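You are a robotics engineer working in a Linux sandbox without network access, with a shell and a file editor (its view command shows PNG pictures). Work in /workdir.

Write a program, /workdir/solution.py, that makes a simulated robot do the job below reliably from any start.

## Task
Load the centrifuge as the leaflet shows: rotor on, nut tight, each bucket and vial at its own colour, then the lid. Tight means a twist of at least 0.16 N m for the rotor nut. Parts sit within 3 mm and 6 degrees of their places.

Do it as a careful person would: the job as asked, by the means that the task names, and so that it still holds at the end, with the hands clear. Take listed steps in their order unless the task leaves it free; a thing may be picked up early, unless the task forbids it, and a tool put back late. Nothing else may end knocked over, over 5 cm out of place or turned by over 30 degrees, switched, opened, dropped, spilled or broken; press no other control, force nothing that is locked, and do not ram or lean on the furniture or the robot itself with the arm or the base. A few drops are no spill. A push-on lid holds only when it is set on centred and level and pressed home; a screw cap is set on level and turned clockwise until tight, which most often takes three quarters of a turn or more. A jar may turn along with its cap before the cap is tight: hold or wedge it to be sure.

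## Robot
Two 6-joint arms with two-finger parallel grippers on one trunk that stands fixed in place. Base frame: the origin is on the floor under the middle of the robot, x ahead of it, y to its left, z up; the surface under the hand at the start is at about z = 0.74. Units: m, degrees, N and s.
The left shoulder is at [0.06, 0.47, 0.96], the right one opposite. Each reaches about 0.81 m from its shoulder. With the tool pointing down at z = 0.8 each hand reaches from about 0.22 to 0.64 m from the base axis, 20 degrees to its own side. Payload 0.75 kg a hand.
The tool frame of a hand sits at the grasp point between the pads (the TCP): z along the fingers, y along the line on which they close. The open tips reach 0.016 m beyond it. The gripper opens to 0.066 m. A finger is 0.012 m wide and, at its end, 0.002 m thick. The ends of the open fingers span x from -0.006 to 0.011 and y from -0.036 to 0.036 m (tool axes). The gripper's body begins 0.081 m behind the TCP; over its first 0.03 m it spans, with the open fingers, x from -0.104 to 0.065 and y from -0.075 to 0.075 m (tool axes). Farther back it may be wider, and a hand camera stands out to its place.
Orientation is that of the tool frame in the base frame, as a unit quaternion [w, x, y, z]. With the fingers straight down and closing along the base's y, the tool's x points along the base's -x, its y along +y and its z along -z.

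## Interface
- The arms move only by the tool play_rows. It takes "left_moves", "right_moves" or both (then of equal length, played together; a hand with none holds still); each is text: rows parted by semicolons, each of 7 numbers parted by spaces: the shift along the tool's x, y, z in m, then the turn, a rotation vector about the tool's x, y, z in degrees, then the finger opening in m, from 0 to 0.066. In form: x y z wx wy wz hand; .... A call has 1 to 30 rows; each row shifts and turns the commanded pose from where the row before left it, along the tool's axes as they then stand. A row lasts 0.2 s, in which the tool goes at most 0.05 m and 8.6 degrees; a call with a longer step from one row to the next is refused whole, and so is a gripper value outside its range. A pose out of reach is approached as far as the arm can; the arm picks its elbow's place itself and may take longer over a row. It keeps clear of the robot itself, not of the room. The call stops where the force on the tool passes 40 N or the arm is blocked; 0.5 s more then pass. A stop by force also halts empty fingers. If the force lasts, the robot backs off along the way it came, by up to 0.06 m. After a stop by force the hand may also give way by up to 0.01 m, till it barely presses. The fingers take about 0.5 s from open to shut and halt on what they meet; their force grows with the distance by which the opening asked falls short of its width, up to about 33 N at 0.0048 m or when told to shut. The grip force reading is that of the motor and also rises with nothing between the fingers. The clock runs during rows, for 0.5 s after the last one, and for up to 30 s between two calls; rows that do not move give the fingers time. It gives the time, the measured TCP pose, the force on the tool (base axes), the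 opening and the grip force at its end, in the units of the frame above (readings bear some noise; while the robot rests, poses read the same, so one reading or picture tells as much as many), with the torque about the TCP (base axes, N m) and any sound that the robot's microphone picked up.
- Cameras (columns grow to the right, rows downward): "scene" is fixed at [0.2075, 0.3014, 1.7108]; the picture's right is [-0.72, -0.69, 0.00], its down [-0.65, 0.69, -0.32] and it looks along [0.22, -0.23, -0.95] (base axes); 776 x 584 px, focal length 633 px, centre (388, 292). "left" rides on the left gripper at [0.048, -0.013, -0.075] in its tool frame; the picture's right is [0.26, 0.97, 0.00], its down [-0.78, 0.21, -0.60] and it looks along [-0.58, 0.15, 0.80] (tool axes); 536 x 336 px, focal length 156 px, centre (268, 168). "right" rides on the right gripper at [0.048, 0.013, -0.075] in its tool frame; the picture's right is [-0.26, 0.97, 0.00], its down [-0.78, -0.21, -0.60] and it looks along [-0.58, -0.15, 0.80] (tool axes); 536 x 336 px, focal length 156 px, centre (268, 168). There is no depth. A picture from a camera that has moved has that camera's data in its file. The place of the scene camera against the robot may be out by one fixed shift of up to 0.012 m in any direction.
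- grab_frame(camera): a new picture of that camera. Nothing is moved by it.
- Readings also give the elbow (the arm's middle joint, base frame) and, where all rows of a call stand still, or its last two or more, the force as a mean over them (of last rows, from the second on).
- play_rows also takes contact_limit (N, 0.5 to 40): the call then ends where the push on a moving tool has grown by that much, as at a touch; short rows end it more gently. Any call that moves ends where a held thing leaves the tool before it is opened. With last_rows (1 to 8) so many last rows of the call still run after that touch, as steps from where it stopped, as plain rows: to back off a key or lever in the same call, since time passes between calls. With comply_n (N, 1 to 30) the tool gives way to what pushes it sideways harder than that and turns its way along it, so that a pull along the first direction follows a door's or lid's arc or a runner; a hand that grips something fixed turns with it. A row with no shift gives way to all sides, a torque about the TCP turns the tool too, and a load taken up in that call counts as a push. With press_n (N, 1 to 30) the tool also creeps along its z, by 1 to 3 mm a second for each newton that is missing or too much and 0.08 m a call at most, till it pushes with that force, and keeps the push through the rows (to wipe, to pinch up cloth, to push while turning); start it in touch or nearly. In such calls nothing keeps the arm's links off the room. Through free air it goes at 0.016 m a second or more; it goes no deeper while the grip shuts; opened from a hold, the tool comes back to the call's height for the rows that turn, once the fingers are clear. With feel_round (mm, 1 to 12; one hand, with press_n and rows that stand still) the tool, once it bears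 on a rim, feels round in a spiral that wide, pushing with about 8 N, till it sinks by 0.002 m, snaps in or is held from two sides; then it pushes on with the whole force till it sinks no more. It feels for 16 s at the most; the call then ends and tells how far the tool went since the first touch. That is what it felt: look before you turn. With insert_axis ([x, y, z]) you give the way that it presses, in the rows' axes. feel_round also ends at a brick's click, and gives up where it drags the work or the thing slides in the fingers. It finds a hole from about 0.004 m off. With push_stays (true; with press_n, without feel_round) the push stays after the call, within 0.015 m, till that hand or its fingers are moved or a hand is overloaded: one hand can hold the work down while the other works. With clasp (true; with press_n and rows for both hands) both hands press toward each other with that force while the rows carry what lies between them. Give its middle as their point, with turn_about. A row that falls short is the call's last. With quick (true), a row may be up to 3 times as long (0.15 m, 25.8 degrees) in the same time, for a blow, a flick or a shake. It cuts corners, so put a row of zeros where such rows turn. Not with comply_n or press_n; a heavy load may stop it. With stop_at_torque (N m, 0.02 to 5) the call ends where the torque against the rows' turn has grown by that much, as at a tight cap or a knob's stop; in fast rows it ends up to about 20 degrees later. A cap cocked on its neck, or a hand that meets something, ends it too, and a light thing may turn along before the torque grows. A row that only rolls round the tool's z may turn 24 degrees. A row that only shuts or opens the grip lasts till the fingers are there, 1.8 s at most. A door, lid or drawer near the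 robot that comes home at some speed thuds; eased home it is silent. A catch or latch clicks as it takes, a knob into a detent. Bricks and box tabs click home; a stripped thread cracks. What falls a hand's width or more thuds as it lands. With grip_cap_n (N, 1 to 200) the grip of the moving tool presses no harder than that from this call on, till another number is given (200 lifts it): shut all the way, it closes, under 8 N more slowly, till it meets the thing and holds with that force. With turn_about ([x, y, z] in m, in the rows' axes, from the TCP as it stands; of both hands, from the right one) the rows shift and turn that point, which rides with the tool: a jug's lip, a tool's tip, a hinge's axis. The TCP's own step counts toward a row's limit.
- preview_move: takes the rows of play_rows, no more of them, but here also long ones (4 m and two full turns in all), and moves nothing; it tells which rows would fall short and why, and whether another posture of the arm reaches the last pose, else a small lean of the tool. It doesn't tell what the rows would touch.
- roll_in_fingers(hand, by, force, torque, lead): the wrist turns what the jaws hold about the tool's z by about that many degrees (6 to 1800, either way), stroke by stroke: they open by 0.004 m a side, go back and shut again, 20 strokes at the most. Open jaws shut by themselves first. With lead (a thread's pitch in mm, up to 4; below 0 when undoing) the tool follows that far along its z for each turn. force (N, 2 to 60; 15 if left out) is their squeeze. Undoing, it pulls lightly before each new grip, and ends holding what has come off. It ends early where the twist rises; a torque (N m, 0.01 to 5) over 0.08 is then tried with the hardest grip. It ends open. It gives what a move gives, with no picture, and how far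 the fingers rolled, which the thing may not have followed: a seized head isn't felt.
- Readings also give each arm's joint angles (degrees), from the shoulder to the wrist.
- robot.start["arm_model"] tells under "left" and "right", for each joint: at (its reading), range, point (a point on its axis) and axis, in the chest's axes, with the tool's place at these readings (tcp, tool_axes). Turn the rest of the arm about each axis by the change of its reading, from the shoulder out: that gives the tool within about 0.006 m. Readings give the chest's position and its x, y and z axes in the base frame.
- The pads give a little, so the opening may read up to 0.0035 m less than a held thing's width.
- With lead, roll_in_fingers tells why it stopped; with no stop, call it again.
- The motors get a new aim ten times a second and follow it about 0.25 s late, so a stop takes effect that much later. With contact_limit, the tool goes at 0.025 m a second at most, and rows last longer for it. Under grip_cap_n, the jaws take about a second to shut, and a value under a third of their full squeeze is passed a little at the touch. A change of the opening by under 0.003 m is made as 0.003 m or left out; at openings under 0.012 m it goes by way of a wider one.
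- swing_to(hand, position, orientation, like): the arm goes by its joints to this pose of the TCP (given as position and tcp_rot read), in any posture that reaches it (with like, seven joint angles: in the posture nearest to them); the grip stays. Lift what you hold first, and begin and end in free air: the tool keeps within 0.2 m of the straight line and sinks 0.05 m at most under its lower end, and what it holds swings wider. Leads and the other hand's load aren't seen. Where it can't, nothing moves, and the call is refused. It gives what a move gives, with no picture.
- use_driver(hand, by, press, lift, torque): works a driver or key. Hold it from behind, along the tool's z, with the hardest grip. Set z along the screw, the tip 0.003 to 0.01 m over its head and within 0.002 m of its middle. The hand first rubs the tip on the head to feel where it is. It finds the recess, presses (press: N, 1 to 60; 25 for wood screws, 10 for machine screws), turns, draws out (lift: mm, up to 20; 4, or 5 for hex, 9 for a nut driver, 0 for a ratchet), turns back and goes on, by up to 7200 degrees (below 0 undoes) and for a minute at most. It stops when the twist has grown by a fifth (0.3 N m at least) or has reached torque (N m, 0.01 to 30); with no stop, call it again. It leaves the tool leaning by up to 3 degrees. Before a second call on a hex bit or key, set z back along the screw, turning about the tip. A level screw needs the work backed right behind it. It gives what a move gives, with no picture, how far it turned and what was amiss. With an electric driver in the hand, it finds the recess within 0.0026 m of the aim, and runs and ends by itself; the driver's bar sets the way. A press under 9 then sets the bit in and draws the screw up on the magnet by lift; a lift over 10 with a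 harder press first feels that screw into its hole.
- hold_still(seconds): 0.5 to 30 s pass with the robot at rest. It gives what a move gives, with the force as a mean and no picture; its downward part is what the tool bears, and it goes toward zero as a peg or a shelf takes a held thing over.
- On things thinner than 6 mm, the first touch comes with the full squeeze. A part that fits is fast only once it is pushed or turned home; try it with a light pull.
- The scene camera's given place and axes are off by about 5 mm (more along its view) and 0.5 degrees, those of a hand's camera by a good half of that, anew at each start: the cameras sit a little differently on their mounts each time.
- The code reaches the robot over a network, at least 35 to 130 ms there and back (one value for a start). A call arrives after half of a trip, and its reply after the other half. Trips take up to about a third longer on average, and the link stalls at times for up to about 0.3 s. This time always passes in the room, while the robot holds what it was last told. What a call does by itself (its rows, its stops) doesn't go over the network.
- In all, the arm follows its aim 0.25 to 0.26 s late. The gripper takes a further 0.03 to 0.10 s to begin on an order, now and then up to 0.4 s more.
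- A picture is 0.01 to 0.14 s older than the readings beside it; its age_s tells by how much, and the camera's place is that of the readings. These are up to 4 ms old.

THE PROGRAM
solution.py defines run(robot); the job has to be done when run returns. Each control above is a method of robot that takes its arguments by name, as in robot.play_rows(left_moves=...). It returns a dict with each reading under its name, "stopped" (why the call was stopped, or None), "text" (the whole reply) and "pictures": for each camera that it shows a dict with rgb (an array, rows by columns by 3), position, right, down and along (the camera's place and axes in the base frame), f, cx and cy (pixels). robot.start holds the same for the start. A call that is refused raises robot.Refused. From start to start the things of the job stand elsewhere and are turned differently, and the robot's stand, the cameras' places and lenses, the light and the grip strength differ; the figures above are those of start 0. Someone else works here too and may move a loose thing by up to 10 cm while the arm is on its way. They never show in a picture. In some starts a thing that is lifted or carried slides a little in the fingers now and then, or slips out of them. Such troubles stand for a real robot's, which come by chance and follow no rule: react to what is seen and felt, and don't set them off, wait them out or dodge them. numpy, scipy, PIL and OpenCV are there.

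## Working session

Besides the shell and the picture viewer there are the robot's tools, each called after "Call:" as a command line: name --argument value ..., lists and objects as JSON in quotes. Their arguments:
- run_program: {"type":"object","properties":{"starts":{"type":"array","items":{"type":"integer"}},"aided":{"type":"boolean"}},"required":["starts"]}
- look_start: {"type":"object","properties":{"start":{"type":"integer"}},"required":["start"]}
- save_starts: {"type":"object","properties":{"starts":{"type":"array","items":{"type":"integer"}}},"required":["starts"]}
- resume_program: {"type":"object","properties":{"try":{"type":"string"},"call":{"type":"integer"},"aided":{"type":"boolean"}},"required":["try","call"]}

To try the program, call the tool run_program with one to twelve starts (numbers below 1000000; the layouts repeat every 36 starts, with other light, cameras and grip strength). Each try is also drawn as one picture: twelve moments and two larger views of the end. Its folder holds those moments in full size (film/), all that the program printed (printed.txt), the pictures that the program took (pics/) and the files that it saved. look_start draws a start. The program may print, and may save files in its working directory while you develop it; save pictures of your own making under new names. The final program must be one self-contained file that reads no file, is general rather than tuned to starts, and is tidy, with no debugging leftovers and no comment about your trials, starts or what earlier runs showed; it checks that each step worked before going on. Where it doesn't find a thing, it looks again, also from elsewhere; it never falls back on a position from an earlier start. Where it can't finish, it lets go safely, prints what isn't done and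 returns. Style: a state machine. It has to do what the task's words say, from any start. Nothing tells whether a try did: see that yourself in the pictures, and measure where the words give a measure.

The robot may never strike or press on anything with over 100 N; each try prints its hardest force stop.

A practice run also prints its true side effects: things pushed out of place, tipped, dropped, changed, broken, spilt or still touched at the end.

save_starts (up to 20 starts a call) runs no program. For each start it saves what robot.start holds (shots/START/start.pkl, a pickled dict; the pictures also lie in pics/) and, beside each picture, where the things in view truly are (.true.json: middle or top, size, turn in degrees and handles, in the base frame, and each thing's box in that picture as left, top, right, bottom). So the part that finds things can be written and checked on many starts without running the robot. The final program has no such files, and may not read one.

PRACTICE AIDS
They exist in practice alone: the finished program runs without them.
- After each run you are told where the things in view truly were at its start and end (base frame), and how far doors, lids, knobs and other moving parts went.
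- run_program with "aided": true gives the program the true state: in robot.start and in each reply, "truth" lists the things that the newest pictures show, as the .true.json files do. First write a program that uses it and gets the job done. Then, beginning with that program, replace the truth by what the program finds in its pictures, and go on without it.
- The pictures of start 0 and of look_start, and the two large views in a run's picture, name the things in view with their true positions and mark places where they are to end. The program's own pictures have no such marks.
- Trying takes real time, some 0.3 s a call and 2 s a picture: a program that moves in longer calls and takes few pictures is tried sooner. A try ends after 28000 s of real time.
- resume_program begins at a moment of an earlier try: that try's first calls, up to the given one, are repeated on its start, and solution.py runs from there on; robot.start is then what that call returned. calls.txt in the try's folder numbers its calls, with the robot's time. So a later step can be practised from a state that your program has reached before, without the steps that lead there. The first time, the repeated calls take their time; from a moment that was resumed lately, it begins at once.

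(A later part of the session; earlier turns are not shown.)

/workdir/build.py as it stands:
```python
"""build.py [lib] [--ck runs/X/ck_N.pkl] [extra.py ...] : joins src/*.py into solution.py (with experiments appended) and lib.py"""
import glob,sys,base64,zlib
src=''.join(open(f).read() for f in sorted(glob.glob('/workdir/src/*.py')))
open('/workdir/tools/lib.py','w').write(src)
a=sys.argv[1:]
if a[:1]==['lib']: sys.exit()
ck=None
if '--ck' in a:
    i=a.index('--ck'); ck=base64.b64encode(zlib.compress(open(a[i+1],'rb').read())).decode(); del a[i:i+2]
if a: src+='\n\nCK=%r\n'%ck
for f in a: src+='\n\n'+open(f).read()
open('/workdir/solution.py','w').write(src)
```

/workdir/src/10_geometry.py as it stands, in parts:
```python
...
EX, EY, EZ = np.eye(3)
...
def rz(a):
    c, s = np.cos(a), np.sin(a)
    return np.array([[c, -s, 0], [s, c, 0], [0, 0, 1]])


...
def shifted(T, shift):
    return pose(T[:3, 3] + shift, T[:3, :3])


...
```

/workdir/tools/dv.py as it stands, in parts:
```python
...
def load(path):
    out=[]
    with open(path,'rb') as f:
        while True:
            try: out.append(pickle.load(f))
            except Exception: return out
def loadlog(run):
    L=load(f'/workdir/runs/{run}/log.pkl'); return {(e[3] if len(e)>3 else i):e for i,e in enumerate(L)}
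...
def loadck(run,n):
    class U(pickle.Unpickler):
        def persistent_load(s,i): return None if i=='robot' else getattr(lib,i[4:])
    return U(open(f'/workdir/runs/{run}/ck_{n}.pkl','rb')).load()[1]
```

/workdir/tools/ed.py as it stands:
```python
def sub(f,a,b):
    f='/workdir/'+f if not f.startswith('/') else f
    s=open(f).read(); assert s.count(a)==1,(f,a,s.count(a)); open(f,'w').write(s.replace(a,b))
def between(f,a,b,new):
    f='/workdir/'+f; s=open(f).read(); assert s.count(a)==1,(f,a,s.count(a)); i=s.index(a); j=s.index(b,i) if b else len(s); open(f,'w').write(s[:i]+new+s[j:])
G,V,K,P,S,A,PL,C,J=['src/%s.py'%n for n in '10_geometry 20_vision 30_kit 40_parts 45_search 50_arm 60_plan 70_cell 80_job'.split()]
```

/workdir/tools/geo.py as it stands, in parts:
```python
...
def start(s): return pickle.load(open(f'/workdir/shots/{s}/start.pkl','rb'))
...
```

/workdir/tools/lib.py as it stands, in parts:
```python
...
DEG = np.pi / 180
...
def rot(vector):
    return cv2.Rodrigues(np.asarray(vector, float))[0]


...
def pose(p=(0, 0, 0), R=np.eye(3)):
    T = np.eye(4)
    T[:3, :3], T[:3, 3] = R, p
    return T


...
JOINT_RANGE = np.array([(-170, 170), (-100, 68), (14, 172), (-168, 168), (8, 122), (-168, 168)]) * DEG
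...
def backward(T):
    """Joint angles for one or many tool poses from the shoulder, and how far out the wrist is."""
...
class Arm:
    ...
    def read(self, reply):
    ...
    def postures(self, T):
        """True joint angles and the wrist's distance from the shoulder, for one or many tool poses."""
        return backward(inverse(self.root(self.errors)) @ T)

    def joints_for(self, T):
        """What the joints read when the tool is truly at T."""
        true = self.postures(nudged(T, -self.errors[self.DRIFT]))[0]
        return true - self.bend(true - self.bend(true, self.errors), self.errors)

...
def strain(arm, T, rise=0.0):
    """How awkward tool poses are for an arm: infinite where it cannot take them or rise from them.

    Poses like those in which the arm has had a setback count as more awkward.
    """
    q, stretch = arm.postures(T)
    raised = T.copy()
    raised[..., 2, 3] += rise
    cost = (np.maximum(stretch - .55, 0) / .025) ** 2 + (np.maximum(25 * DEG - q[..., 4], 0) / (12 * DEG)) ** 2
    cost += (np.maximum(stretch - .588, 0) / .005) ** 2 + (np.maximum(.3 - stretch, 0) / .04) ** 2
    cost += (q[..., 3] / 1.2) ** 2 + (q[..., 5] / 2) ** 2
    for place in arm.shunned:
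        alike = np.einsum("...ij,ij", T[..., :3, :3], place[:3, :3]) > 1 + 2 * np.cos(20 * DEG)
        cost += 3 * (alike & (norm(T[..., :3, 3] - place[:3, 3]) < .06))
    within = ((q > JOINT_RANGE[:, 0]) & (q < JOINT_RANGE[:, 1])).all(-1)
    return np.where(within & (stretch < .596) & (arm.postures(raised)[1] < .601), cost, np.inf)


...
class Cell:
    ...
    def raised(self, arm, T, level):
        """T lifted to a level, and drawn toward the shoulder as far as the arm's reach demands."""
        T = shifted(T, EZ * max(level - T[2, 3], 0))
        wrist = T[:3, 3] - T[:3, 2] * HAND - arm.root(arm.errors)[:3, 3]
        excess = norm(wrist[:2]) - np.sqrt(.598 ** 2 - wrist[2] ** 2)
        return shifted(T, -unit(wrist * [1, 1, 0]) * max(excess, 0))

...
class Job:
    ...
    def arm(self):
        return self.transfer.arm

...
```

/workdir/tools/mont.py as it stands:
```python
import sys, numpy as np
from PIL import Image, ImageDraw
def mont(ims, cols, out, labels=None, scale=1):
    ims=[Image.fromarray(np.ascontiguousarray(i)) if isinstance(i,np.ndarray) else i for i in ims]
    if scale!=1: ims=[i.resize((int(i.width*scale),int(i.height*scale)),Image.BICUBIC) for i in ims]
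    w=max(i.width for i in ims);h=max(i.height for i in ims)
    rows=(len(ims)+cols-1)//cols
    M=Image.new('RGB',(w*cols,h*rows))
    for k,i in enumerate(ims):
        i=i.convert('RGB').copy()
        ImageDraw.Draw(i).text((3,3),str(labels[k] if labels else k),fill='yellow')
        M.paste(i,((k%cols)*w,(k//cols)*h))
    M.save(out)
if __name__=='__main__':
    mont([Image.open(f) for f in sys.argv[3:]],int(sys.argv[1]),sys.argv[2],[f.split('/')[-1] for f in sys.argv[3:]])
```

```bash
cd /workdir && cat src/80_job.py
```

```text
# ---------------------------------------------------------------- the job

# Points that the hands look at: always the first four, the others while a part is lacking.
LOOKOUTS = ((-.11, .19), (.08, .22), (-.1, -.2), (.08, -.2), (-.17, -.12), (-.1, -.32), (-.18, -.28), (.16, -.24),
            (-.16, 0), (.035, 0), (-.19, .14), (-.16, .3), (-.02, .14), (-.04, .31), (.15, .28))
MOST_SETBACKS, MOST_SWING = 25, 18 * DEG
TIGHT, NUT_TURNS = .175, 10


class Slot:
    """The place of one part: on the spindle, or at a point of the part in another slot."""

    def __init__(self, sort, colour=None, carrier=None, at=(0, 0)):
        self.sort, self.colour, self.carrier, self.at, self.part = sort, colour, carrier, at, None

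    def __str__(self):
        return str(self.sort(None, self.colour))

    @property
    def T(self):
        xy = outer(self.carrier.part.T, (*self.at, 0))[:2] if self.carrier else SPINDLE
        return pose((*xy, self.sort.seat))

    def takes(self, part):
        return type(part) is self.sort and part.colour == self.colour

    def holds(self, part):
        off = part.T[:3, 3] - self.T[:3, 3]
        turn = abs(wrap(heading(part.T), np.pi)) * part.keyed
        level = max(tilt(part.T), turn) < 6 * DEG
        return self.takes(part) and level and norm(off[:2]) < part.astray and off[2] < part.proud

    def fill(self, part):
        self.part, part.placed = part, True
        part.T = pose(part.T[:3, 3], rz(heading(part.T)))


class Job:
    """A state machine: each state is a method that does one step and returns the next state."""

    def __init__(self, robot):
        self.robot, self.cell = robot, Cell(robot)
        rotor = Slot(Rotor)
        buckets = [Slot(Bucket, colour, rotor, at) for colour, at in Rotor.holes]
        self.nut = Slot(Nut)
        self.stages = [[rotor], [self.nut], buckets, [Slot(Vial, slot.colour, slot) for slot in buckets], [Slot(Lid)]]
        self.slot = self.part = self.transfer = self.origin = self.taken_at = None
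        self.screwed = self.tight = self.diverted = False
        self.setbacks, self.surveys, self.replans = [], 0, 0

    def run(self):
        state = self.survey
        while state:
            try:
                state = state()
            except (Setback, self.robot.Refused, np.linalg.LinAlgError) as setback:
                self.setbacks.append(str(setback))
                if self.cell.active:
                    self.cell.active.shunned.append(self.cell.active.tool)
                state = {MOST_SETBACKS + 3: self.finish, MOST_SETBACKS + 4: None}.get(len(self.setbacks), self.recover)
        missing = [str(slot) for stage in self.stages for slot in stage if not slot.part]
        if missing:
            print(f"Not done, as {self.setbacks[-1]}. Not in place: {', '.join(missing)}.")
        if not self.tight:
            print("Not done: the rotor nut was not felt to be tight.")

    # Helpers

    @property
    def arm(self):
        return self.transfer.arm

    def lacking(self):
        """The empty slots for which no part is known."""
        spare, out = self.cell.loose(), []
        for slot in (slot for stage in self.stages for slot in stage if not slot.part):
            part = next(filter(slot.takes, spare), None)
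            spare.remove(part) if part else out.append(slot)
        return out

    def target(self):
        """Where the held part is to go, by the newest measurements."""
        T = self.transfer.target
        return pose(self.slot.T[:3, 3], T[:3, :3]) if self.transfer.final else T

    def tool_for(self, height):
        """The tool's pose that holds the part at a height over its target."""
        return shifted(self.target(), EZ * height) @ inverse(self.cell.in_hand)

    def height(self):
        """How far the held part is over its target."""
        return self.part.T[2, 3] - self.target()[2, 3]

    def engaged(self):
        """Whether the held part is already some way into its place."""
        off = (self.arm.tool @ self.cell.in_hand - self.target())[:3, 3]
        return self.transfer.final and norm(off[:2]) < .005 and off[2] < self.part.deep

    def check_hold(self):
        if not -.0045 < self.arm.opening - width_in(self.part, self.transfer.hold) < .002:
            raise Setback(f"the {self.part} is not between the fingers")

    def watch(self):
        """Measure the held part and what it goes into, in one picture."""
        self.check_hold()
        cell, final = self.cell, self.transfer.final
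        off = (self.arm.tool @ cell.in_hand - self.target())[:3, 3]
        in_sight = final and self.slot.carrier and norm(off[:2]) < .03 and off[2] > self.part.entry + .012
        carrier = self.slot.carrier.part if in_sight else None
        cell.look_in_hand(self.arm, cell.look(self.arm, carrier, carrier and carrier.play)[0])
        if final and cell.in_hand[:3, 2] @ self.transfer.hold[2, :3] < np.cos(MOST_SWING):
            raise Setback(f"the {self.part} has swung round in the fingers")

    def let_go(self):
        self.arm.set_grip(min(max(width_in(self.part, self.transfer.hold), self.part.width) + .007, WIDEST))
        self.cell.held = None

    def track(self, shift):
        if not self.cell.look(self.arm, self.part, self.part.freedom(shift, 3 * DEG))[1]:
            raise Setback(f"the {self.part} is not where it was")

    # States

    def survey(self):
        """Find the kit and the parts from afar."""
        cell = self.cell
        cell.park()
        for choice in np.roll(range(len(PARKING)), self.surveys):
            for arm in cell.arms:
                arm.swing(cell.parking(arm, choice))
            if cell.overview():
                break
        else:
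            raise Setback("the kit is not to be seen")
        self.surveys += 1
        if self.slot:
            return self.review
        for arm in cell.arms:
            arm.calibrate_mount()
        return self.search

    def review(self):
        """Look into the bowl, each time from another angle, and see which places of this stage are truly filled."""
        cell = self.cell
        view = cell.look_at(np.array([*SPINDLE, RIM]), .19, (20, 20, 0, -20, 35)[self.surveys % 5] * DEG)
        for slot in next(stage for stage in self.stages if self.slot in stage) if view else ():
            near = [part for part in filter(slot.takes, cell.loose()) if norm((part.T - slot.T)[:2, 3]) < .015]
            part = slot.part or (near[0] if near else slot.sort(slot.T, slot.colour))
            before, known = part.T, part in cell.parts
            fit = align(view, loose=part, loose_cov=part.freedom(.0015, 3 * DEG) + variances(0, 0, part.proud / 4, 0, 0, 0))
            share = fit.hits[1] / fit.samples[1] if fit.samples[1] >= 25 else .45
            if share > .55 and slot.holds(part) and (not part.colour or colour_shown(view, part) > .85):
                cell.parts += [] if known else [part]
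                slot.fill(part)
            elif share < .3 and known:
                cell.parts.remove(part)
                slot.part = None
            else:
                part.T = before
        return self.search

    def search(self):
        """Look closer with the hands: once all round the board, and further on while a part is lacking."""
        for k, point in enumerate(LOOKOUTS):
            if self.lacking() or (k < 4 and not self.slot):
                view = self.cell.look_at(np.array([*point, .025]), .22 if k < 4 else .19, -7 * DEG)
                if view:
                    self.cell.take_stock(view)
        return self.choose

    def choose(self):
        """Pick the next slot, the part for it and the way to get it there."""
        cell = self.cell
        if len(self.setbacks) > MOST_SETBACKS:
            return self.finish
        if self.nut.part and not self.screwed:
            return self.tighten
        slots = next(filter(None, ([slot for slot in stage if not slot.part] for stage in self.stages)), None)
        if not slots:
            return self.finish
        if any(slot in self.lacking() for slot in slots):
            self.setbacks.append("a part is not to be found")
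            cell.levels = ALL_LEVELS
            return self.survey if self.setbacks.count(self.setbacks[-1]) < 6 else self.finish
        # The hardest place to reach comes first, while there is most room round it.
        for slot in sorted(slots, key=lambda s: -min(norm((arm.root(arm.errors) - s.T)[:2, 3]) for arm in cell.arms)):
            for detours in (False, True):
                plans = [(plan_transfer(cell.arms, part, slot.T, cell.obstacles(part), detours), part)
                         for part in filter(slot.takes, cell.loose())]
                self.transfer, self.part = min(plans, key=lambda plan: plan[0].cost + 5 * (plan[1].detail < SURE))
                if self.transfer.cost < (np.inf if detours else STOP_COST + 2):
                    self.slot = slot
                    return self.approach
        for part in filter(slots[0].takes, cell.loose()):
            cell.parts.remove(part)
        raise Setback(f"there is no way to take the {slots[0]} to its place")

    def approach(self):
        """Go over the part and make sure that it lies as the plan has it."""
        cell, part, planned = self.cell, self.part, self.part.T
        cell.travel(self.arm, shifted(planned @ self.transfer.hold, EZ * .05), min(self.transfer.opening + .01, WIDEST))
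        part.detail = 0
        cell.take_stock(cell.look(self.arm)[0], part if len(part.tilts) > 1 else None)
        for now in filter(self.slot.takes, cell.loose()):
            if now.keyed:
                now.T = min(now.T, now.T @ pose(R=rz(np.pi)), key=lambda T: norm(gap(planned, T)))
            elif not now.lying:
                now.T = pose(now.T[:3, 3], between(planned[:3, 2], now.T[:3, 2]) @ planned[:3, :3])
            step = gap(planned, now.T)
            if norm(step[:3]) < .004 and norm(step[3:]) < 8 * DEG:
                self.part, self.replans = now, 0
                return self.grasp
        self.replans += 1
        if self.replans > 4:
            self.replans = 0
            raise Setback(f"the {part} is not where it was")
        return self.choose

    def grasp(self):
        cell, arm, part, hold = self.cell, self.arm, self.part, self.transfer.hold
        part.views = []
        for height, doubt in ((.022, .002), (0, .001)):
            arm.move(shifted(part.T @ hold, EZ * height), pace=.007, grip=self.transfer.opening)
            self.track(doubt)
        arm.settle(part.T @ hold, .0012)
        arm.set_grip(0)
        self.check_hold()
        cell.look(arm, part, part.freedom(.002, 3 * DEG))
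        cell.take(arm, part)
        self.origin, self.taken_at, self.diverted = part.T, arm.tool, False
        cell.rise(arm, .045)
        self.watch()
        return self.insert if self.transfer.final else self.set_down

    def set_down(self):
        """Put the held part down on its resting place."""
        self.cell.travel(self.arm, self.tool_for(.03))
        self.watch()
        self.arm.move(self.tool_for(.012), pace=.006)
        self.watch()
        for depth in (.002, .005):
            self.arm.move(self.tool_for(-depth), pace=.004, free=False)
            self.watch()
            if self.height() < .0015:
                break
        return self.release

    def insert(self):
        """Lower the part into its place; if it lands on the rim, come back up and aim away from that side."""
        cell, arm, entry, aside = self.cell, self.arm, self.part.entry, np.zeros(3)
        cell.travel(arm, self.tool_for(entry + .035))
        self.watch()
        for _ in range(8):
            for over in (.018, .011, .005):
                arm.move(cell.raised(arm, shifted(self.tool_for(entry + over), aside), -1), pace=.005)
                if over != .011:
                    self.watch()
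            arm.move(shifted(self.tool_for(entry - .007), aside), pace=.004, free=False)
            self.watch()
            if self.height() < max(entry - .003, self.part.proud):
                arm.move(self.tool_for(self.transfer.height), pace=.004, free=False)
                self.watch()
                if self.height() < self.part.deep:
                    return self.release
            aside = .0006 * unit((self.target() - self.part.T)[:3, 3] * [1, 1, 0])
            cell.rise(arm, entry + .025 - self.height())
        raise Setback(f"the {self.part} does not go into its place")

    def release(self):
        cell, part = self.cell, self.part
        self.let_go()
        T, final = self.target(), self.transfer.final
        xy = (T if final and self.slot.carrier else part.T)[:2, 3]
        part.T = pose((*xy, T[2, 3] + .005 * (final and self.slot is self.nut)), T[:3, :3])
        cell.rise(self.arm, .04)
        return self.check

    def check(self):
        """See that the part stands where it was put."""
        part, final = self.part, self.transfer.final
        seen = self.cell.look(self.arm, part, part.freedom(.002, 3 * DEG) + variances(0, 0, .003 * final, .03 * final, .03 * final, 0))[1]
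        if not seen or (final and not self.slot.holds(part)):
            raise Setback(f"the {part} did not stay where it was put")
        if final:
            self.slot.fill(part)
        return self.review if final and all(slot.part for slot in self.stages[-2]) and not self.stages[-1][0].part else self.choose

    def tighten(self):
        """Screw the nut down stroke by stroke, till it sits on the rotor and has borne the twist twice."""
        cell, nut, rotor = self.cell, self.nut.part, self.stages[0][0].part
        arm, hold, arc = plan_stroke(cell.arms, nut, cell.obstacles(nut))
        if not arm:
            raise Setback("there is no room to turn the nut")
        opening, borne, levels = nut.width + .009, [], []
        angles = np.linspace(0, arc, int(arc / (7.3 * DEG)) + 2)

        def tool(angle):
            return pose((*SPINDLE, nut.T[2, 3]), rz(-angle)) @ hold

        cell.travel(arm, shifted(tool(0), EZ * .025), opening)
        for _ in range(int(NUT_TURNS * 2 * np.pi / arc)):
            cell.look(arm, nut, variances(.0005, .0005, .001, 0, 0, 0))
            levels.append(nut.T[2, 3])
            arm.settle(tool(0), .0022)
            arm.set_grip(0)
            if abs(arm.opening - nut.width) > .004:
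                raise Setback("the nut is not between the fingers")
            borne.append(False)
            try:
                arm.move(*map(tool, angles[1:]), free=False, stop_at_torque=TIGHT)
            except TorqueReached:
                borne[-1] = True
            arm.set_grip(opening)
            down = levels[-1] < max(nut.seat, rotor.T[2, 3] + rotor.height) + .003
            self.tight = sum(borne[-3:]) >= 2 and down or sum(borne[-5:]) == 5
            stalled = sum(level < levels[-1] + .0004 for level in levels) * arc > 3 * np.pi
            if self.tight or (stalled and down):
                self.screwed = True
                cell.rise(arm, .04)
                return self.survey
            reached = min(angles, key=lambda angle: norm(gap(tool(angle), arm.tool)))
            arm.move(*map(tool, angles[angles <= max(reached - .01, 0)][::-1]))
        raise Setback("the nut does not get tight")

    def recover(self):
        """After a setback: get the hand clear, put down what it still holds, and take stock anew."""
        cell, arm = self.cell, self.cell.active
        if arm:
            if cell.held:
                arm.set_grip(0)
                if abs(arm.opening - width_in(cell.held, self.transfer.hold)) < .0045:
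                    return self.release if self.engaged() else self.put_back if self.diverted else self.put_aside
                cell.parts.remove(cell.held)
                cell.held = None
            arm.set_grip(min(max(arm.opening + .007, arm.grip), WIDEST))
            cell.rise(arm, .05)
        for part in cell.loose():
            part.detail = min(part.detail, SURE)
        return self.survey if len(self.setbacks) <= MOST_SETBACKS else self.finish

    def put_aside(self):
        """Find the easiest resting place for the held part, as it now sits in the fingers."""
        cell, arm, part = self.cell, self.arm, self.part
        self.diverted = True
        cell.rise(arm, .04)
        cell.look_in_hand(arm, cell.look(arm)[0])
        bodies, part.T = cell.obstacles(part), self.origin
        places = [T for T in (*resting_places(part, bodies), self.origin) if T is not self.origin or not in_rack(part)]
        places = np.array([T @ pose(R=rz(turn)) for T in places for turn in HEADINGS]).reshape(-1, 4, 4)
        tools = places @ inverse(cell.in_hand)
        spare = np.subtract(*gripper_room(tools, arm.opening + .008, bodies)).min(1)
        costs = strain(arm, tools, .035) + np.where(spare > 0, .004 / (abs(spare) + .001), np.inf)
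        costs += 2 * tools[:, 2, 2] - 3 * places[:, 2, 2] + places[:, 2, 3] / .06
        if not np.isfinite(costs).any():
            return self.put_back
        self.transfer = self.transfer._replace(target=places[np.argmin(costs)], final=False)
        return self.set_down

    def put_back(self):
        """Return the held part to where it was taken from, and let it go there."""
        self.cell.travel(self.arm, shifted(self.taken_at, EZ * .05))
        with suppress(Setback):
            self.arm.move(self.taken_at, pace=.005, free=False)
        self.let_go()
        self.part.T = self.origin
        return self.recover

    def finish(self):
        """Lower whatever is still held till it touches, let go, and take the hand clear."""
        cell, arm = self.cell, self.cell.active
        if cell.held:
            with suppress(Setback):
                arm.move(shifted(arm.tool, EZ * (TABLE - (arm.tool @ cell.in_hand)[2, 3])), free=False, contact_limit=10)
            self.let_go()
            cell.rise(arm, .06)
        cell.park()


def run(robot):
    Job(robot).run()
```

```bash
cd /workdir && python -c "
import pickle,glob
s=pickle.load(open(sorted(glob.glob('shots/*/start.pkl'))[0],'rb'))
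for j in s['arm_model']['left']['joints'] if 'joints' in s['arm_model']['left'] else [s['arm_model']['left']]: print(j)
"; cat exp/harness.py | head -150; ls runs/030_start465 | head -30
```

```text
{'at': [27.65, 4.25, 0.0, 90.82, -0.14, 85.8, 27.51], 'range': [[-175.0, 175.0], [-104.0, 70.0], [0.0, 0.0], [2.0, 178.0], [-175.0, 175.0], [-105.0, 126.0], [-175.0, 175.0]], 'point': [[0.06, 0.47, -0.048], [0.06, 0.47, 0.0], [0.06, 0.47, 0.0], [0.1323, 0.4321, 0.2948], [0.3087, 0.3397, 0.2771], [0.397, 0.2934, 0.2683], [0.3957, 0.2944, 0.1635]], 'axis': [[0.0, 0.0, -1.0], [0.4641, 0.8858, 0.0], [0.0, 0.0, 0.0], [0.4641, 0.8858, 0.0], [-0.8823, 0.4623, 0.0884], [0.4643, 0.8857, 0.0024], [0.0124, -0.0092, 0.9999]], 'slides': [False, False, False, False, False, False, False], 'tcp': [0.3946, 0.2953, 0.0685], 'tool_axes': [[-0.9999, 0.0018, 0.0116], [0.0019, 1.0, 0.0092], [-0.0116, 0.0092, -0.9999]]}
import pickle,io,base64,zlib,builtins,traceback,time
np.set_printoptions(precision=1, suppress=True, linewidth=200)
MOST_SETBACKS=6; MAXREAL=3400
class Rec:
    def __init__(s, robot):
        s._r, s.start, s.Refused = robot, robot.start, robot.Refused
        s.f = open('log.pkl', 'wb'); pickle.dump(('start', {}, robot.start), s.f); s.n = 0; s.real=0; s.t0=time.time(); s.last = robot.start
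    def __getattr__(s, name):
        def call(**k):
            t0=time.time()
            if t0-s.t0>MAXREAL: raise KeyboardInterrupt
            try: r = getattr(s._r, name)(**k)
            except s.Refused as e: tr('REFUSED',name,str(e)[:300]); raise
            s.n += 1; s.real+=time.time()-t0
            if 'time' in r: s.last = r
            if name!='grab_frame':
                r2={a:b for a,b in r.items() if a!='pictures'}
                odd=[(a,b) for a,b in r.items() if not a.startswith(('left_','right_','chest')) and a not in('text','pictures','truth','time') and b and 'joints allow' not in a and a!='stops so far']
                if odd: tr('   !!',str(odd)[:300])
            else: r2=r
            pickle.dump((name, k, r2, s.n), s.f); s.f.flush(); return r
        return call
VIEWS=open('views.pkl','wb'); TRACE=open('trace.txt','w'); REC=None
def tr(*a): builtins.print('%3d'%(REC.n if REC else 0),*a,file=TRACE,flush=True)
def desc(bs): return [(type(b).__name__,getattr(b,'colour',None),b.T,getattr(b,'opening',None)) for b in bs]
def dbg(v,bodies,tag=''):
    pickle.dump(dict(n=REC.n,tag=tag,T=v.T,bodies=desc(bodies),blockers=desc(v.blockers)),VIEWS); VIEWS.flush()
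def ck(obj):
    class P(pickle.Pickler):
        def persistent_id(s,o):
            if o is REC: return 'robot'
            if isinstance(o,type) and o.__module__==Kit.__module__: return 'cls:'+o.__name__
            if o is Transfer: return 'cls:Transfer'
    with open('ck_%d.pkl'%REC.n,'wb') as f: P(f).dump((REC.n,obj))
Part.__getstate__=lambda s:{**s.__dict__,'views':[]}
def unck():
    class U(pickle.Unpickler):
        def persistent_load(s,i): return REC if i=='robot' else globals()[i[4:]]
    REC.n,obj=U(io.BytesIO(zlib.decompress(base64.b64decode(CK)))).load(); return obj
def mm(x): return str(np.round(np.array(x)*1000,1))
def pp(p): return '%s%s t%.0f d%.0f'%(p,(p.middle*1000).round(),tilt(p.T)/DEG,p.detail)
def around(cls,name):
    def deco(f):
        orig=getattr(cls,name); setattr(cls,name,lambda s,*a,**k:f(orig,s,*a,**k))
    return deco
FITS=[]
_align=align
def align(*a,**k): f=_align(*a,**k); FITS.append(f); return f
@around(Cell,'look')
def _(o,c,a,part=None,cov=None):
    t0=a.tool; p0=part.T if part else None; del FITS[:]
    try: v,seen=o(c,a,part,cov)
    except Setback: tr('  look FAILED',['%d/%d'%(f.hits[0],f.samples[0]) for f in FITS]); raise
    f=FITS[-1]; e=gap(t0,a.tool)
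    s='  look%s %d/%d d'%('2'*(len(FITS)>1),f.hits[0],f.samples[0])+mm(e[:3])+'%.1f'%(norm(e[3:])/DEG)
    if part: s+=' %s %d/%d '%(part.kind,f.hits[1],f.samples[1])+mm(f.step[6:9])+'%.1f'%(norm(f.step[9:])/DEG)+' z%.1f'%(part.T[2,3]*1000)
    tr(s); dbg(v,[c.kit]+[p for p in (part,) if p]); return v,seen
@around(Cell,'look_in_hand')
def _(o,c,a,v):
    h0,k0=c.in_hand,c.as_taken; del FITS[:]; o(c,a,v); e=gap(c.as_taken,c.in_hand)
    s='    held '+' '.join('%d/%d'%(f.hits[1],f.samples[1]) for f in FITS)+mm(e[:3])+str(e[3:]/DEG)
    if k0 is not c.as_taken: e=gap(k0,c.as_taken); s+=' SLID'+mm(e[:3])+str(e[3:]/DEG)
    if JOB.state in('insert','set_down'): s+=' off'+mm(gap(JOB.target(),c.held.T)[:3])+'t%.1f'%(tilt(c.held.T)/DEG)
    tr(s); T=c.held.T; c.held.T=v.T@inverse(a.mount)@c.in_hand; dbg(v,[c.kit,c.held]+([JOB.slot.carrier.part] if JOB.slot.carrier and JOB.state=='insert' else [])); c.held.T=T
@around(Cell,'take_stock')
def _(o,c,v,*a):
    old=list(c.parts); o(c,v,*a)
    tr('  stock -',[pp(p) for p in old if p not in c.parts and not any(str(q)==str(p) and norm(q.middle-p.middle)<.004 and abs(tilt(p.T)-tilt(q.T))<.15 for q in c.parts)],
       '+',[pp(p) for p in c.parts if p not in old and not any(str(q)==str(p) and norm(q.middle-p.middle)<.004 and abs(tilt(p.T)-tilt(q.T))<.15 for q in old)])
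    dbg(v,[c.kit]+c.parts)
@around(Arm,'move')
def _(o,a,*P,**k):
    o(a,*P,**k); e=gap(P[-1],a.tool); tr('  move err' if k.get('free',True) else '  STAB err',mm(e[:3]),'%.1f'%(norm(e[3:])/DEG),'F',a.force,'tq%.2f'%a.torque[2],'op%.1f'%(a.opening*1000))
def state(name):
    @around(Job,name)
    def _(o,j):
        j.state=name
        if name in('choose','insert'): ck(j)
        tr('==',name,'t%.0f'%REC.last['time'],pp(j.part) if name in('approach','check') else '')
        if name=='approach':
            g=j.transfer; tr('  plan',g.arm.side,'lean %.0f cost %.1f op%.0f'%(np.arcsin(-g.hold[2,0])/DEG,g.cost,g.opening*1000),mm(g.target[:3,3]),g.height,g.final)
        try: return o(j)
        except (Setback,REC.Refused) as e: tr('SETBACK',e); raise
for n in 'survey review search choose approach grasp set_down insert release check tighten recover put_aside put_back finish'.split(): state(n)
def resume(j):
    return getattr(j,j.state)
def run(robot):
    global REC,JOB
    REC=Rec(robot); JOB=unck() if CK else Job(REC)
    if CK:
        first=resume(JOB); survey=JOB.survey
        def once(): del JOB.survey; return first()
        JOB.survey=once
    try: JOB.run()
    except KeyboardInterrupt: tr('CUT'); builtins.print('cut')
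    except Exception: tr(traceback.format_exc()); builtins.print(traceback.format_exc()[-600:])
    tr('END real %.0f of %.0f'%(REC.real,time.time()-REC.t0),JOB.setbacks)
calls.txt
ck_14.pkl
ck_27.pkl
ck_277.pkl
ck_288.pkl
ck_302.pkl
ck_322.pkl
ck_335.pkl
ck_349.pkl
ck_362.pkl
ck_376.pkl
ck_388.pkl
ck_402.pkl
ck_41.pkl
ck_415.pkl
ck_430.pkl
ck_441.pkl
ck_456.pkl
ck_468.pkl
ck_483.pkl
ck_494.pkl
ck_53.pkl
ck_67.pkl
film
film.png
log.pkl
pics
printed.txt
solution.py
trace.txt
```

```bash
cd /workdir && cat tools/dv.py | head -80; cat tools/path.py
```

```text
import sys,pickle,json,time
sys.path.insert(0,'/workdir/tools')
from lib import *
import lib
from mont import mont
from geo import truth,start
np.set_printoptions(precision=2,suppress=True,linewidth=200)
def kit_true(s):
    b=[t for t in truth(s) if 'white centri' in t['name']][0]; R=rz((b['yaw']+90)*DEG)
    return pose(np.r_[b['centre'][:2],.75]-R@[.0225,0,0],R)
def overlay(v,bodies,k=1,box=None,gamma=.8,pts=None):
    im=cv2.resize((255*np.clip(v.rgb/255,0,1)**gamma).astype(np.uint8),None,fx=k,fy=k,interpolation=cv2.INTER_CUBIC)
    P=[v.project(v.edges_of(b)[:,:3]) for b in bodies]+([pts] if pts is not None else [])
    for i,U in enumerate(P):
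        for u in (U+.5)*k-.5:
            if abs(u).max()<1e4: cv2.circle(im,(int(u[0]*16),int(u[1]*16)),8 if k<3 else 14,[(255,255,0),(0,255,255),(255,0,255)][min(i,2)],-1,cv2.LINE_AA,4)
    if box is not None:
        x0,y0,x1,y1=[int(b) for b in box]; out=np.zeros(((y1-y0)*k,(x1-x0)*k,3),np.uint8); c=im[max(0,y0*k):max(0,y1*k),max(0,x0*k):max(0,x1*k)]
        out[max(0,-y0*k):max(0,-y0*k)+c.shape[0],max(0,-x0*k):max(0,-x0*k)+c.shape[1]]=c; im=out
    return im
KINDS={'rotor':Rotor,'nut':Nut,'bucket':Bucket,'vial':Vial,'lid':Lid}
def true_parts(things,K):
    out=[]
    for t in things:
        n=t['name'].split()
        if n[-1] in KINDS and 'size' in t:
            p=KINDS[n[-1]](None,n[0] if n[0] in COLOURS else None); p.info=t
            c=inner(K,np.array(t['centre'])); R=rz((t['yaw']+90)*DEG-heading(K)) if n[-1]=='rotor' else np.eye(3)
            p.T=pose(c-R[:,2]*p.height/2,R); out.append(p)
    return out
class Fake:
    class Refused(Exception): pass
    def __init__(s,st): s.start=st
def load(path):
    out=[]
    with open(path,'rb') as f:
        while True:
            try: out.append(pickle.load(f))
            except Exception: return out
def loadlog(run):
    L=load(f'/workdir/runs/{run}/log.pkl'); return {(e[3] if len(e)>3 else i):e for i,e in enumerate(L)}
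def mk(d):
    n,col,T,op=d
    if n=='Kit': return Kit()
    if n=='Fingers': return Fingers(T,op)
    return getattr(lib,n)(T,col)
def getview(L,d):
    v=View(list(L[d['n']][2]['pictures'].values())[0]); v.T=d['T']; v.blockers=[mk(b) for b in d['blockers']]
    bs=[]
    for b in d['bodies']:
        same=[x for x,y in zip(v.blockers,d['blockers']) if y[0]==b[0] and np.allclose(y[2],b[2])]
        bs.append(same[0] if same else mk(b))
    return v,bs
def show(run,ns,k=2,box=(140,20,400,230),cols=3,marks=True,out='view/a.png',gamma=.8):
    L=loadlog(run); V={d['n']:d for d in load(f'/workdir/runs/{run}/views.pkl')}; ims=[]
    for n in ns:
        if n in V: v,bs=getview(L,V[n])
        else: v,bs=View(list(L[n][2]['pictures'].values())[0]),[]
        ims.append(overlay(v,bs if marks else [],k,box,gamma))
    mont(ims,cols,'/workdir/'+out,ns)
def loadck(run,n):
    class U(pickle.Unpickler):
        def persistent_load(s,i): return None if i=='robot' else getattr(lib,i[4:])
    return U(open(f'/workdir/runs/{run}/ck_{n}.pkl','rb')).load()[1]
from dv import *
run,ck,n1=sys.argv[1],int(sys.argv[2]),int(sys.argv[3])
j=loadck(run,ck); c=j.cell; L=loadlog(run)
for n in range(ck+1,n1+1):
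    name,k,r=L[n][:3]
    if name!='play_rows': print(n,name); continue
    a=c.arms[0 if 'left_moves' in k else 1]; rows=[list(map(float,x.split())) for x in k[a.side+'_moves'].split(';')]
    print(n,a.side,len(rows))
    for row in rows:
        a.command=a.command@pose(row[:3],rot(np.array(row[3:6])*DEG)); q=backward(a.command)[0]; T=a.tool_at(q,a.errors)
        X=outer(T,gripper_points(row[6])[0]); d=[(b.distance(X).min(),str(b) if isinstance(b,Part) else type(b).__name__) for b in c.obstacles()]
        print('   ',(T[:3,3]*1000).round(),'z',T[:3,2],'%.0f %s'%(min(d)[0]*1000,min(d)[1]))
    a.read(r)
```

```bash
cd /workdir/tools && cat > e1.py <<'E'
from dv import *
import sys
run,ck,n0,n1=sys.argv[1],int(sys.argv[2]),int(sys.argv[3]),int(sys.argv[4])
j=loadck(run,ck); c=j.cell; L=loadlog(run)
for n in range(ck+1,n1+1):
    name,k,r=L[n][:3]
    if name!='play_rows': continue
    a=c.arms[0 if 'left_moves' in k else 1]; rows=[list(map(float,x.split())) for x in k[a.side+'_moves'].split(';')]
    if n>=n0: print(n,a.side,len(rows))
    for row in rows:
        a.command=a.command@pose(row[:3],rot(np.array(row[3:6])*DEG)); q,d=backward(a.command)
        if n>=n0: print('   ',(a.command[:3,3]*1000).round(),q/DEG,'%.3f'%d)
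    a.read(r)
    if n>=n0: print(r['text'][:900])
E
python e1.py 030_start465 415 416 417; python e1.py 030_start487 349 366 366 2>&1 | tail -45
```

```text
416 left 30
    [ 267. -247.  -78.] [-53.9   40.39  79.26  21.83 109.42  19.91] 0.502
    [ 267. -247.  -55.] [-53.91  38.06  78.43  22.16 112.01  21.  ] 0.505
    [ 266. -247.  -32.] [-53.91  35.92  77.63  22.57 114.73  22.19] 0.507
    [ 265. -246.  -10.] [-53.92  33.98  76.48  23.08 117.59  23.49] 0.511
    [ 264. -245.   12.] [-53.93  32.25  74.97  23.7  120.56  24.91] 0.515
    [ 263. -244.   35.] [-53.94  30.76  73.08  24.46 123.65  26.49] 0.520
    [ 262. -244.   57.] [-53.94  29.52  70.79  25.39 126.86  28.24] 0.526
    [ 261. -243.   79.] [-53.95  28.54  68.07  26.54 130.18  30.22] 0.533
    [ 261. -243.   79.] [-53.95  28.54  68.07  26.54 130.18  30.22] 0.533
    [ 271. -252.   60.] [-53.05  30.63  66.63  23.92 126.9   23.13] 0.537
    [ 278. -261.   50.] [-52.39  31.44  65.18  21.57 123.96  16.28] 0.540
    [ 286. -271.   40.] [-51.73  32.26  63.74  19.22 121.01   9.43] 0.544
    [ 293. -282.   31.] [-51.08  33.08  62.29  16.87 118.07   2.58] 0.547
    [ 301. -292.   23.] [-50.42  33.9   60.85  14.52 115.12  -4.27] 0.550
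    [ 308. -304.   16.] [-49.76  34.71  59.4   12.18 112.18 -11.11] 0.553
    [ 316. -316.    9.] [-49.1   35.53  57.96   9.83 109.23 -17.96] 0.556
    [ 324. -328.    4.] [-48.45  36.35  56.51   7.48 106.29 -24.81] 0.559
    [ 332. -340.   -1.] [-47.79  37.17  55.07   5.13 103.34 -31.66] 0.562
    [ 341. -353.   -4.] [-47.13  37.99  53.62   2.78 100.4  -38.51] 0.565
    [ 349. -365.   -7.] [-46.48  38.81  52.17   0.43  97.45 -45.35] 0.568
    [ 358. -378.   -8.] [-45.82  39.63  50.73  -1.91  94.51 -52.2 ] 0.570
    [ 363. -384.   -8.] [-45.47  40.08  49.92  -3.14  93.12 -55.62] 0.572
    [ 367. -390.   -9.] [-45.16  40.45  49.28  -4.26  91.56 -59.05] 0.573
    [ 372. -396.   -8.] [-44.81  40.9   48.47  -5.49  90.17 -62.47] 0.574
    [ 377. -403.   -8.] [-44.5   41.27  47.84  -6.61  88.62 -65.9 ] 0.575
    [ 382. -408.   -7.] [-44.15  41.72  47.03  -7.84  87.23 -69.31] 0.577
    [ 387. -414.   -6.] [-43.85  42.09  46.39  -8.96  85.67 -72.75] 0.578
    [ 392. -420.   -5.] [-43.49  42.54  45.59 -10.19  84.28 -76.16] 0.579
    [ 397. -426.   -3.] [-43.19  42.91  44.95 -11.31  82.73 -79.59] 0.580
    [ 402. -431.   -1.] [-42.84  43.35  44.15 -12.54  81.33 -83.  ] 0.581
time: 685.9
left_position: [0.3251, 0.2317, 0.9962]
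left_tcp_rot: [-0.351, 0.541, 0.698, 0.311]
left_ft_force: [0.5, 0.1, -5.7]
left_ft_torque: [-0.24, -0.06, -0.06]
left_opening: 0.0167
left_finger_force: 21.4
left_joint angles: [53.6, 31.7, 0.0, 73.0, -26.2, 125.4, -27.4]
left_elbow: [0.184, 0.302, 1.184]
left hand out of reach, approached as far as the arm can: row 7 (row 7: joint 5 at its end (1 is at the shoulder); short by 0.005 m and 0.0 degrees)
right_position: [0.2919, -0.4705, 1.0535]
right_tcp_rot: [-0.004, -0.035, 0.999, -0.018]
right_ft_force: [2.9, 0.3, 0.6]
right_ft_torque: [-0.06, -0.11, -0.01]
right_opening: 0.0356
right_finger_force: 0.1
right_joint angles: [1.7, -23.9, 0.0, 114.9, -2.1, 89.4, -2.3]
right_elbow: [-0.0071, -0.4719, 1.258]
left joints allow a turn about the tool's z of: [140.0, -200.0]
chest position: [0.0001, -0.0001, 0.9601]
chest axes: [[1.0, 0.0, 0.0]
417 left 2
    [ 402. -431.   -1.] [-42.84  43.35  44.15 -12.54  81.33 -83.  ] 0.581
    [ 402. -431.   -1.] [-42.84  43.35  44.15 -12.54  81.33 -83.  ] 0.581
time: 686.9
left_position: [0.3256, 0.2316, 0.9968]
left_tcp_rot: [-0.351, 0.541, 0.698, 0.311]
left_ft_force: [0.8, 0.2, -5.1]
left_mean force: [0.51, -0.45, -5.52]
left_ft_torque: [-0.25, -0.04, -0.1]
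left_opening: 0.0167
left_finger_force: 21.9
left_joint angles: [53.6, 31.6, 0.0, 72.9, -26.4, 125.5, -27.5]
left_elbow: [0.1829, 0.303, 1.1841]
right_position: [0.2919, -0.4705, 1.0535]
right_tcp_rot: [-0.004, -0.035, 0.999, -0.018]
right_ft_force: [2.7, 0.5, 0.8]
right_mean force: [2.76, 0.35, 0.52]
right_ft_torque: [-0.09, -0.06, -0.01]
right_opening: 0.0356
right_finger_force: 0.0
right_joint angles: [1.7, -23.9, 0.0, 114.9, -2.1, 89.4, -2.3]
right_elbow: [-0.0071, -0.4719, 1.258]
left joints allow a turn about the tool's z of: [140.0, -200.0]
chest position: [0.0001, -0.0001, 0.9601]
chest axes: [[1.0, 0.0, 0.0], [0.0, 1.0, 0.0], [0.0, 0.0, 1.0]]
    [222. 363.  19.] [ 59.76   0.26 108.94  -3.59  46.82  12.35] 0.399
    [230. 357.   8.] [ 58.05   2.58 107.21  -2.24  50.12  13.27] 0.406
    [237. 351.  -3.] [ 56.31   5.06 105.36  -0.98  53.4   14.24] 0.413
    [242. 344.  -8.] [ 54.73   6.66 103.58   0.37  56.71  15.02] 0.420
    [247. 338. -12.] [ 53.13   8.35 101.77   1.63  59.98  15.88] 0.427
    [252. 332. -16.] [51.54  9.96 99.99  2.98 63.29 16.66] 0.433
    [256. 326. -19.] [49.95 11.64 98.18  4.24 66.56 17.52] 0.440
    [260. 320. -22.] [48.35 13.25 96.39  5.58 69.88 18.3 ] 0.446
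    [264. 314. -24.] [46.76 14.92 94.6   6.85 73.15 19.16] 0.453
    [270. 302. -28.] [43.58 18.21 91.01  9.46 79.73 20.81] 0.465
    [276. 290. -29.] [40.4  21.5  87.42 12.07 86.31 22.45] 0.477
    [283. 278. -28.] [37.21 24.78 83.84 14.68 92.89 24.09] 0.489
    [289. 266. -26.] [34.03 28.07 80.25 17.29 99.47 25.73] 0.500
    [296. 253. -23.] [ 30.85  31.36  76.66  19.89 106.06  27.37] 0.510
    [304. 239. -18.] [ 27.67  34.65  73.07  22.5  112.64  29.01] 0.520
    [313. 224. -12.] [ 24.48  37.94  69.49  25.11 119.22  30.65] 0.530
    [322. 207.  -5.] [ 21.3   41.23  65.9   27.72 125.8   32.29] 0.538
    [333. 187.   2.] [ 18.12  44.52  62.31  30.33 132.38  33.93] 0.547
    [333. 187.   2.] [ 18.12  44.52  62.31  30.33 132.38  33.93] 0.547
    [331. 187. -22.] [ 18.11  46.17  64.09  28.9  129.69  31.87] 0.543
    [332. 187. -42.] [ 18.1   48.    64.83  27.89 127.42  30.29] 0.541
    [332. 187. -63.] [ 18.1   50.02  65.23  27.05 125.27  28.89] 0.540
    [332. 186. -84.] [ 18.09  52.2   65.29  26.33 123.26  27.65] 0.540
    [ 335.  187. -104.] [ 18.08  54.55  64.33  25.73 121.39  26.56] 0.542
time: 676.9
left_position: [0.2911, 0.467, 1.0645]
left_tcp_rot: [0.025, -0.018, 0.999, -0.011]
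left_ft_force: [1.4, 0.3, 0.5]
left_ft_torque: [0.01, -0.01, 0.02]
left_opening: 0.066
left_finger_force: 0.0
left_joint angles: [-0.3, -26.1, 0.0, 114.5, 1.2, 88.8, 1.7]
left_elbow: [-0.019, 0.4701, 1.2562]
right_position: [0.3822, -0.2686, 0.9511]
right_tcp_rot: [-0.492, 0.046, 0.869, 0.007]
right_ft_force: [-12.0, -5.1, 0.7]
right_ft_torque: [-0.04, -0.22, -0.02]
right_opening: 0.0164
right_finger_force: 32.0
right_joint angles: [21.1, 41.3, 0.0, 66.6, 26.4, 125.5, 31.7]
right_elbow: [0.2871, -0.3828, 1.1459]
right hand out of reach, approached as far as the arm can: row 24 (row 24: joint 5 at its end (1 is at the shoulder); short by 0.023 m and 7.0 degrees)
right joints allow a turn about the tool's z of: [140.0, -200.0]
chest position: [-0.0001, -0.0, 0.96]
chest axes: [[1.0, 0.0, 0.0], [
```

```bash
cd /workdir/tools && cat routes.py && cat > e1.py <<'E'
from ed import *
sub(C,'''        """T lifted to a level, and drawn toward the shoulder as far as the arm's reach demands."""
        T = shifted(T, EZ * max(level - T[2, 3], 0))
''','''        """T lifted to a level, then tipped and drawn in as far as the wrist's range and the arm's reach demand."""
        T = shifted(T, EZ * max(level - T[2, 3], 0))
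        for _ in range(3):
            q = arm.joints_for(T)
            T = T @ pose(R=rot(rz(-q[5]) @ EY * min(JOINT_RANGE[4, 1] - q[4], 0)))
''')
sub(PL,'''    raised[..., 2, 3] += rise
''','''    raised[..., 2, 3] += rise
    q_raised, stretch_raised = arm.postures(raised)
''')
sub(PL,'''    cost += (q[..., 3] / 1.2) ** 2 + (q[..., 5] / 2) ** 2
''','''    cost += (q[..., 3] / 1.2) ** 2 + (q[..., 5] / 2) ** 2 + (np.maximum(q_raised[..., 4] - 112 * DEG, 0) / (5 * DEG)) ** 2
''')
sub(PL,'''(arm.postures(raised)[1] < .601)''','''(stretch_raised < .601)''')
E
grep -n "^EX" ../src/10_geometry.py; python routes.py "[0,3,11,19,33]" 2>&1 | cut -c1-250 > /tmp/r_old.txt; python e1.py && cd .. && python build.py exp/harness.py && cd tools && python routes.py "[0,3,11,19,33]" 2>&1 | cut -c1-250 > /tmp/r_new.txt; cat /tmp/r_old.txt; echo; cat /tmp/r_new.txt
```

```text
from dv import *
from multiprocessing import Pool
def one(s):
    K=kit_true(s); parts=true_parts(truth(s),K); rb=Fake(start(s)); arms=[Arm(rb,x) for x in('left','right')]
    for a in arms: a.base=inverse(K)
    for p in parts:
        t=p.info['tilt']
        if t>33:
            m=p.middle; R=rz((p.info['yaw']+90)*DEG-heading(K))
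            if (R[:,0]@m<0)==(FLIP==0): R=R@rz(np.pi)
            R=R@ry(t*DEG); p.T=pose(m-R[:,2]*p.height/2,R)
    kit=Kit(); sur=surroundings(inverse(K),Box((-.02,.6),(-.7,-.345),(-.1,.066))); out=[]; t0=time.time()
    stages=[[(Rotor,None,SPINDLE)],[(Nut,None,SPINDLE)]]+[[(S,c,tuple(np.add(SPINDLE,at))) for c,at in Rotor.holes] for S in(Bucket,Vial)]+[[(Lid,None,SPINDLE)]]
    for slots in stages:
        it=0
        while slots:
            it+=1
            pairs=[(sl,p) for sl in [max(slots,key=lambda sl:min(norm(a.root(a.errors)[:2,3]-sl[2]) for a in arms))] for p in parts if not p.placed and type(p) is sl[0] and p.colour==sl[1]]
            def plan(sl,p,d): return plan_transfer(arms,p,pose((*sl[2],p.seat)),[kit,*sur]+[q for q in parts if q is not p],d),sl,p
            g,sl,p=min((plan(*x,False) for x in pairs),key=lambda x:x[0].cost)
            if g.cost>STOP_COST+3:
                g,sl,p=min((plan(*x,True) for x in pairs),key=lambda x:x[0].cost)
            if not np.isfinite(g.cost) or it>14: out.append('NOPLAN '+str(p)); break
            lean=np.arcsin(-g.hold[2,0])/DEG
            out.append('%s%s%s%.0f/%.0f%s'%(p.kind[-3] if p.kind=='rotor nut' else p.kind[0],'~' if p.lying else '',g.arm.side[0].upper(),lean,g.cost,('^%d'%(g.height*1000) if g.height>.006 else '') if g.final else '>(%d,%d,%d%s)'%(*g.target[:3,3]*1000,' ly' if tilt(g.target)>.5 else '')))
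            p.T=g.target
            if g.final: p.placed=True; slots.remove(sl)
    return '%d %.0fs '%(s,time.time()-t0)+' '.join(o for o in out if ALL or len(o)>6 or o[0] in 'rnl')
ALL=0
FLIP=int(sys.argv[2]) if len(sys.argv)>2 else 0
for o in Pool(2).imap(one,eval(sys.argv[1])): print(o,flush=True)
17:EX, EY, EZ = np.eye(3)
0 50s rR30/4 nL15/2 bR0/5>(-125,-90,0) v~L-82/19>(-68,78,55) lL23/1
3 65s rR45/8 nL15/1 bR0/5>(-125,-90,0) v~L-90/35>(-125,-30,7 ly) v~L-82/16>(-68,78,55) lL15/0
11 43s rR45/7 nL7/0 v~L-82/17>(-68,78,55) lL7/0
19 90s rR7/0 nL7/5>(-125,90,0) nR7/0 v~L-82/20>(-68,-78,55) v~L-0/55>(-125,30,7 ly) v~R-82/16>(-68,-78,55) lL38/5
33 47s rR30/3 nL38/5 bR30/7^13 bR30/6^13 vL0/9>(-125,90,0) v~L-75/14>(-68,78,55) lL38/5

0 49s rR30/4 nL15/2 bR0/5>(-125,-90,0) v~L-82/19>(-68,78,55) lL23/1
3 63s rR45/8 nL15/1 bR0/5>(-125,-90,0) v~L-90/35>(-125,-30,7 ly) v~L-82/16>(-68,78,55) lL15/0
11 42s rR45/7 nL7/0 v~L-82/17>(-68,78,55) lL7/0
19 88s rR7/0 nL7/5>(-125,90,0) nR7/0 v~L-82/20>(-68,-78,55) v~L-0/55>(-125,30,7 ly) v~R-82/16>(-68,-78,55) lL38/5
33 46s rR30/3 nL38/5 bR30/7^13 bR30/6^13 vL0/9>(-125,90,0) v~L-75/14>(-68,78,55) lL38/5
```

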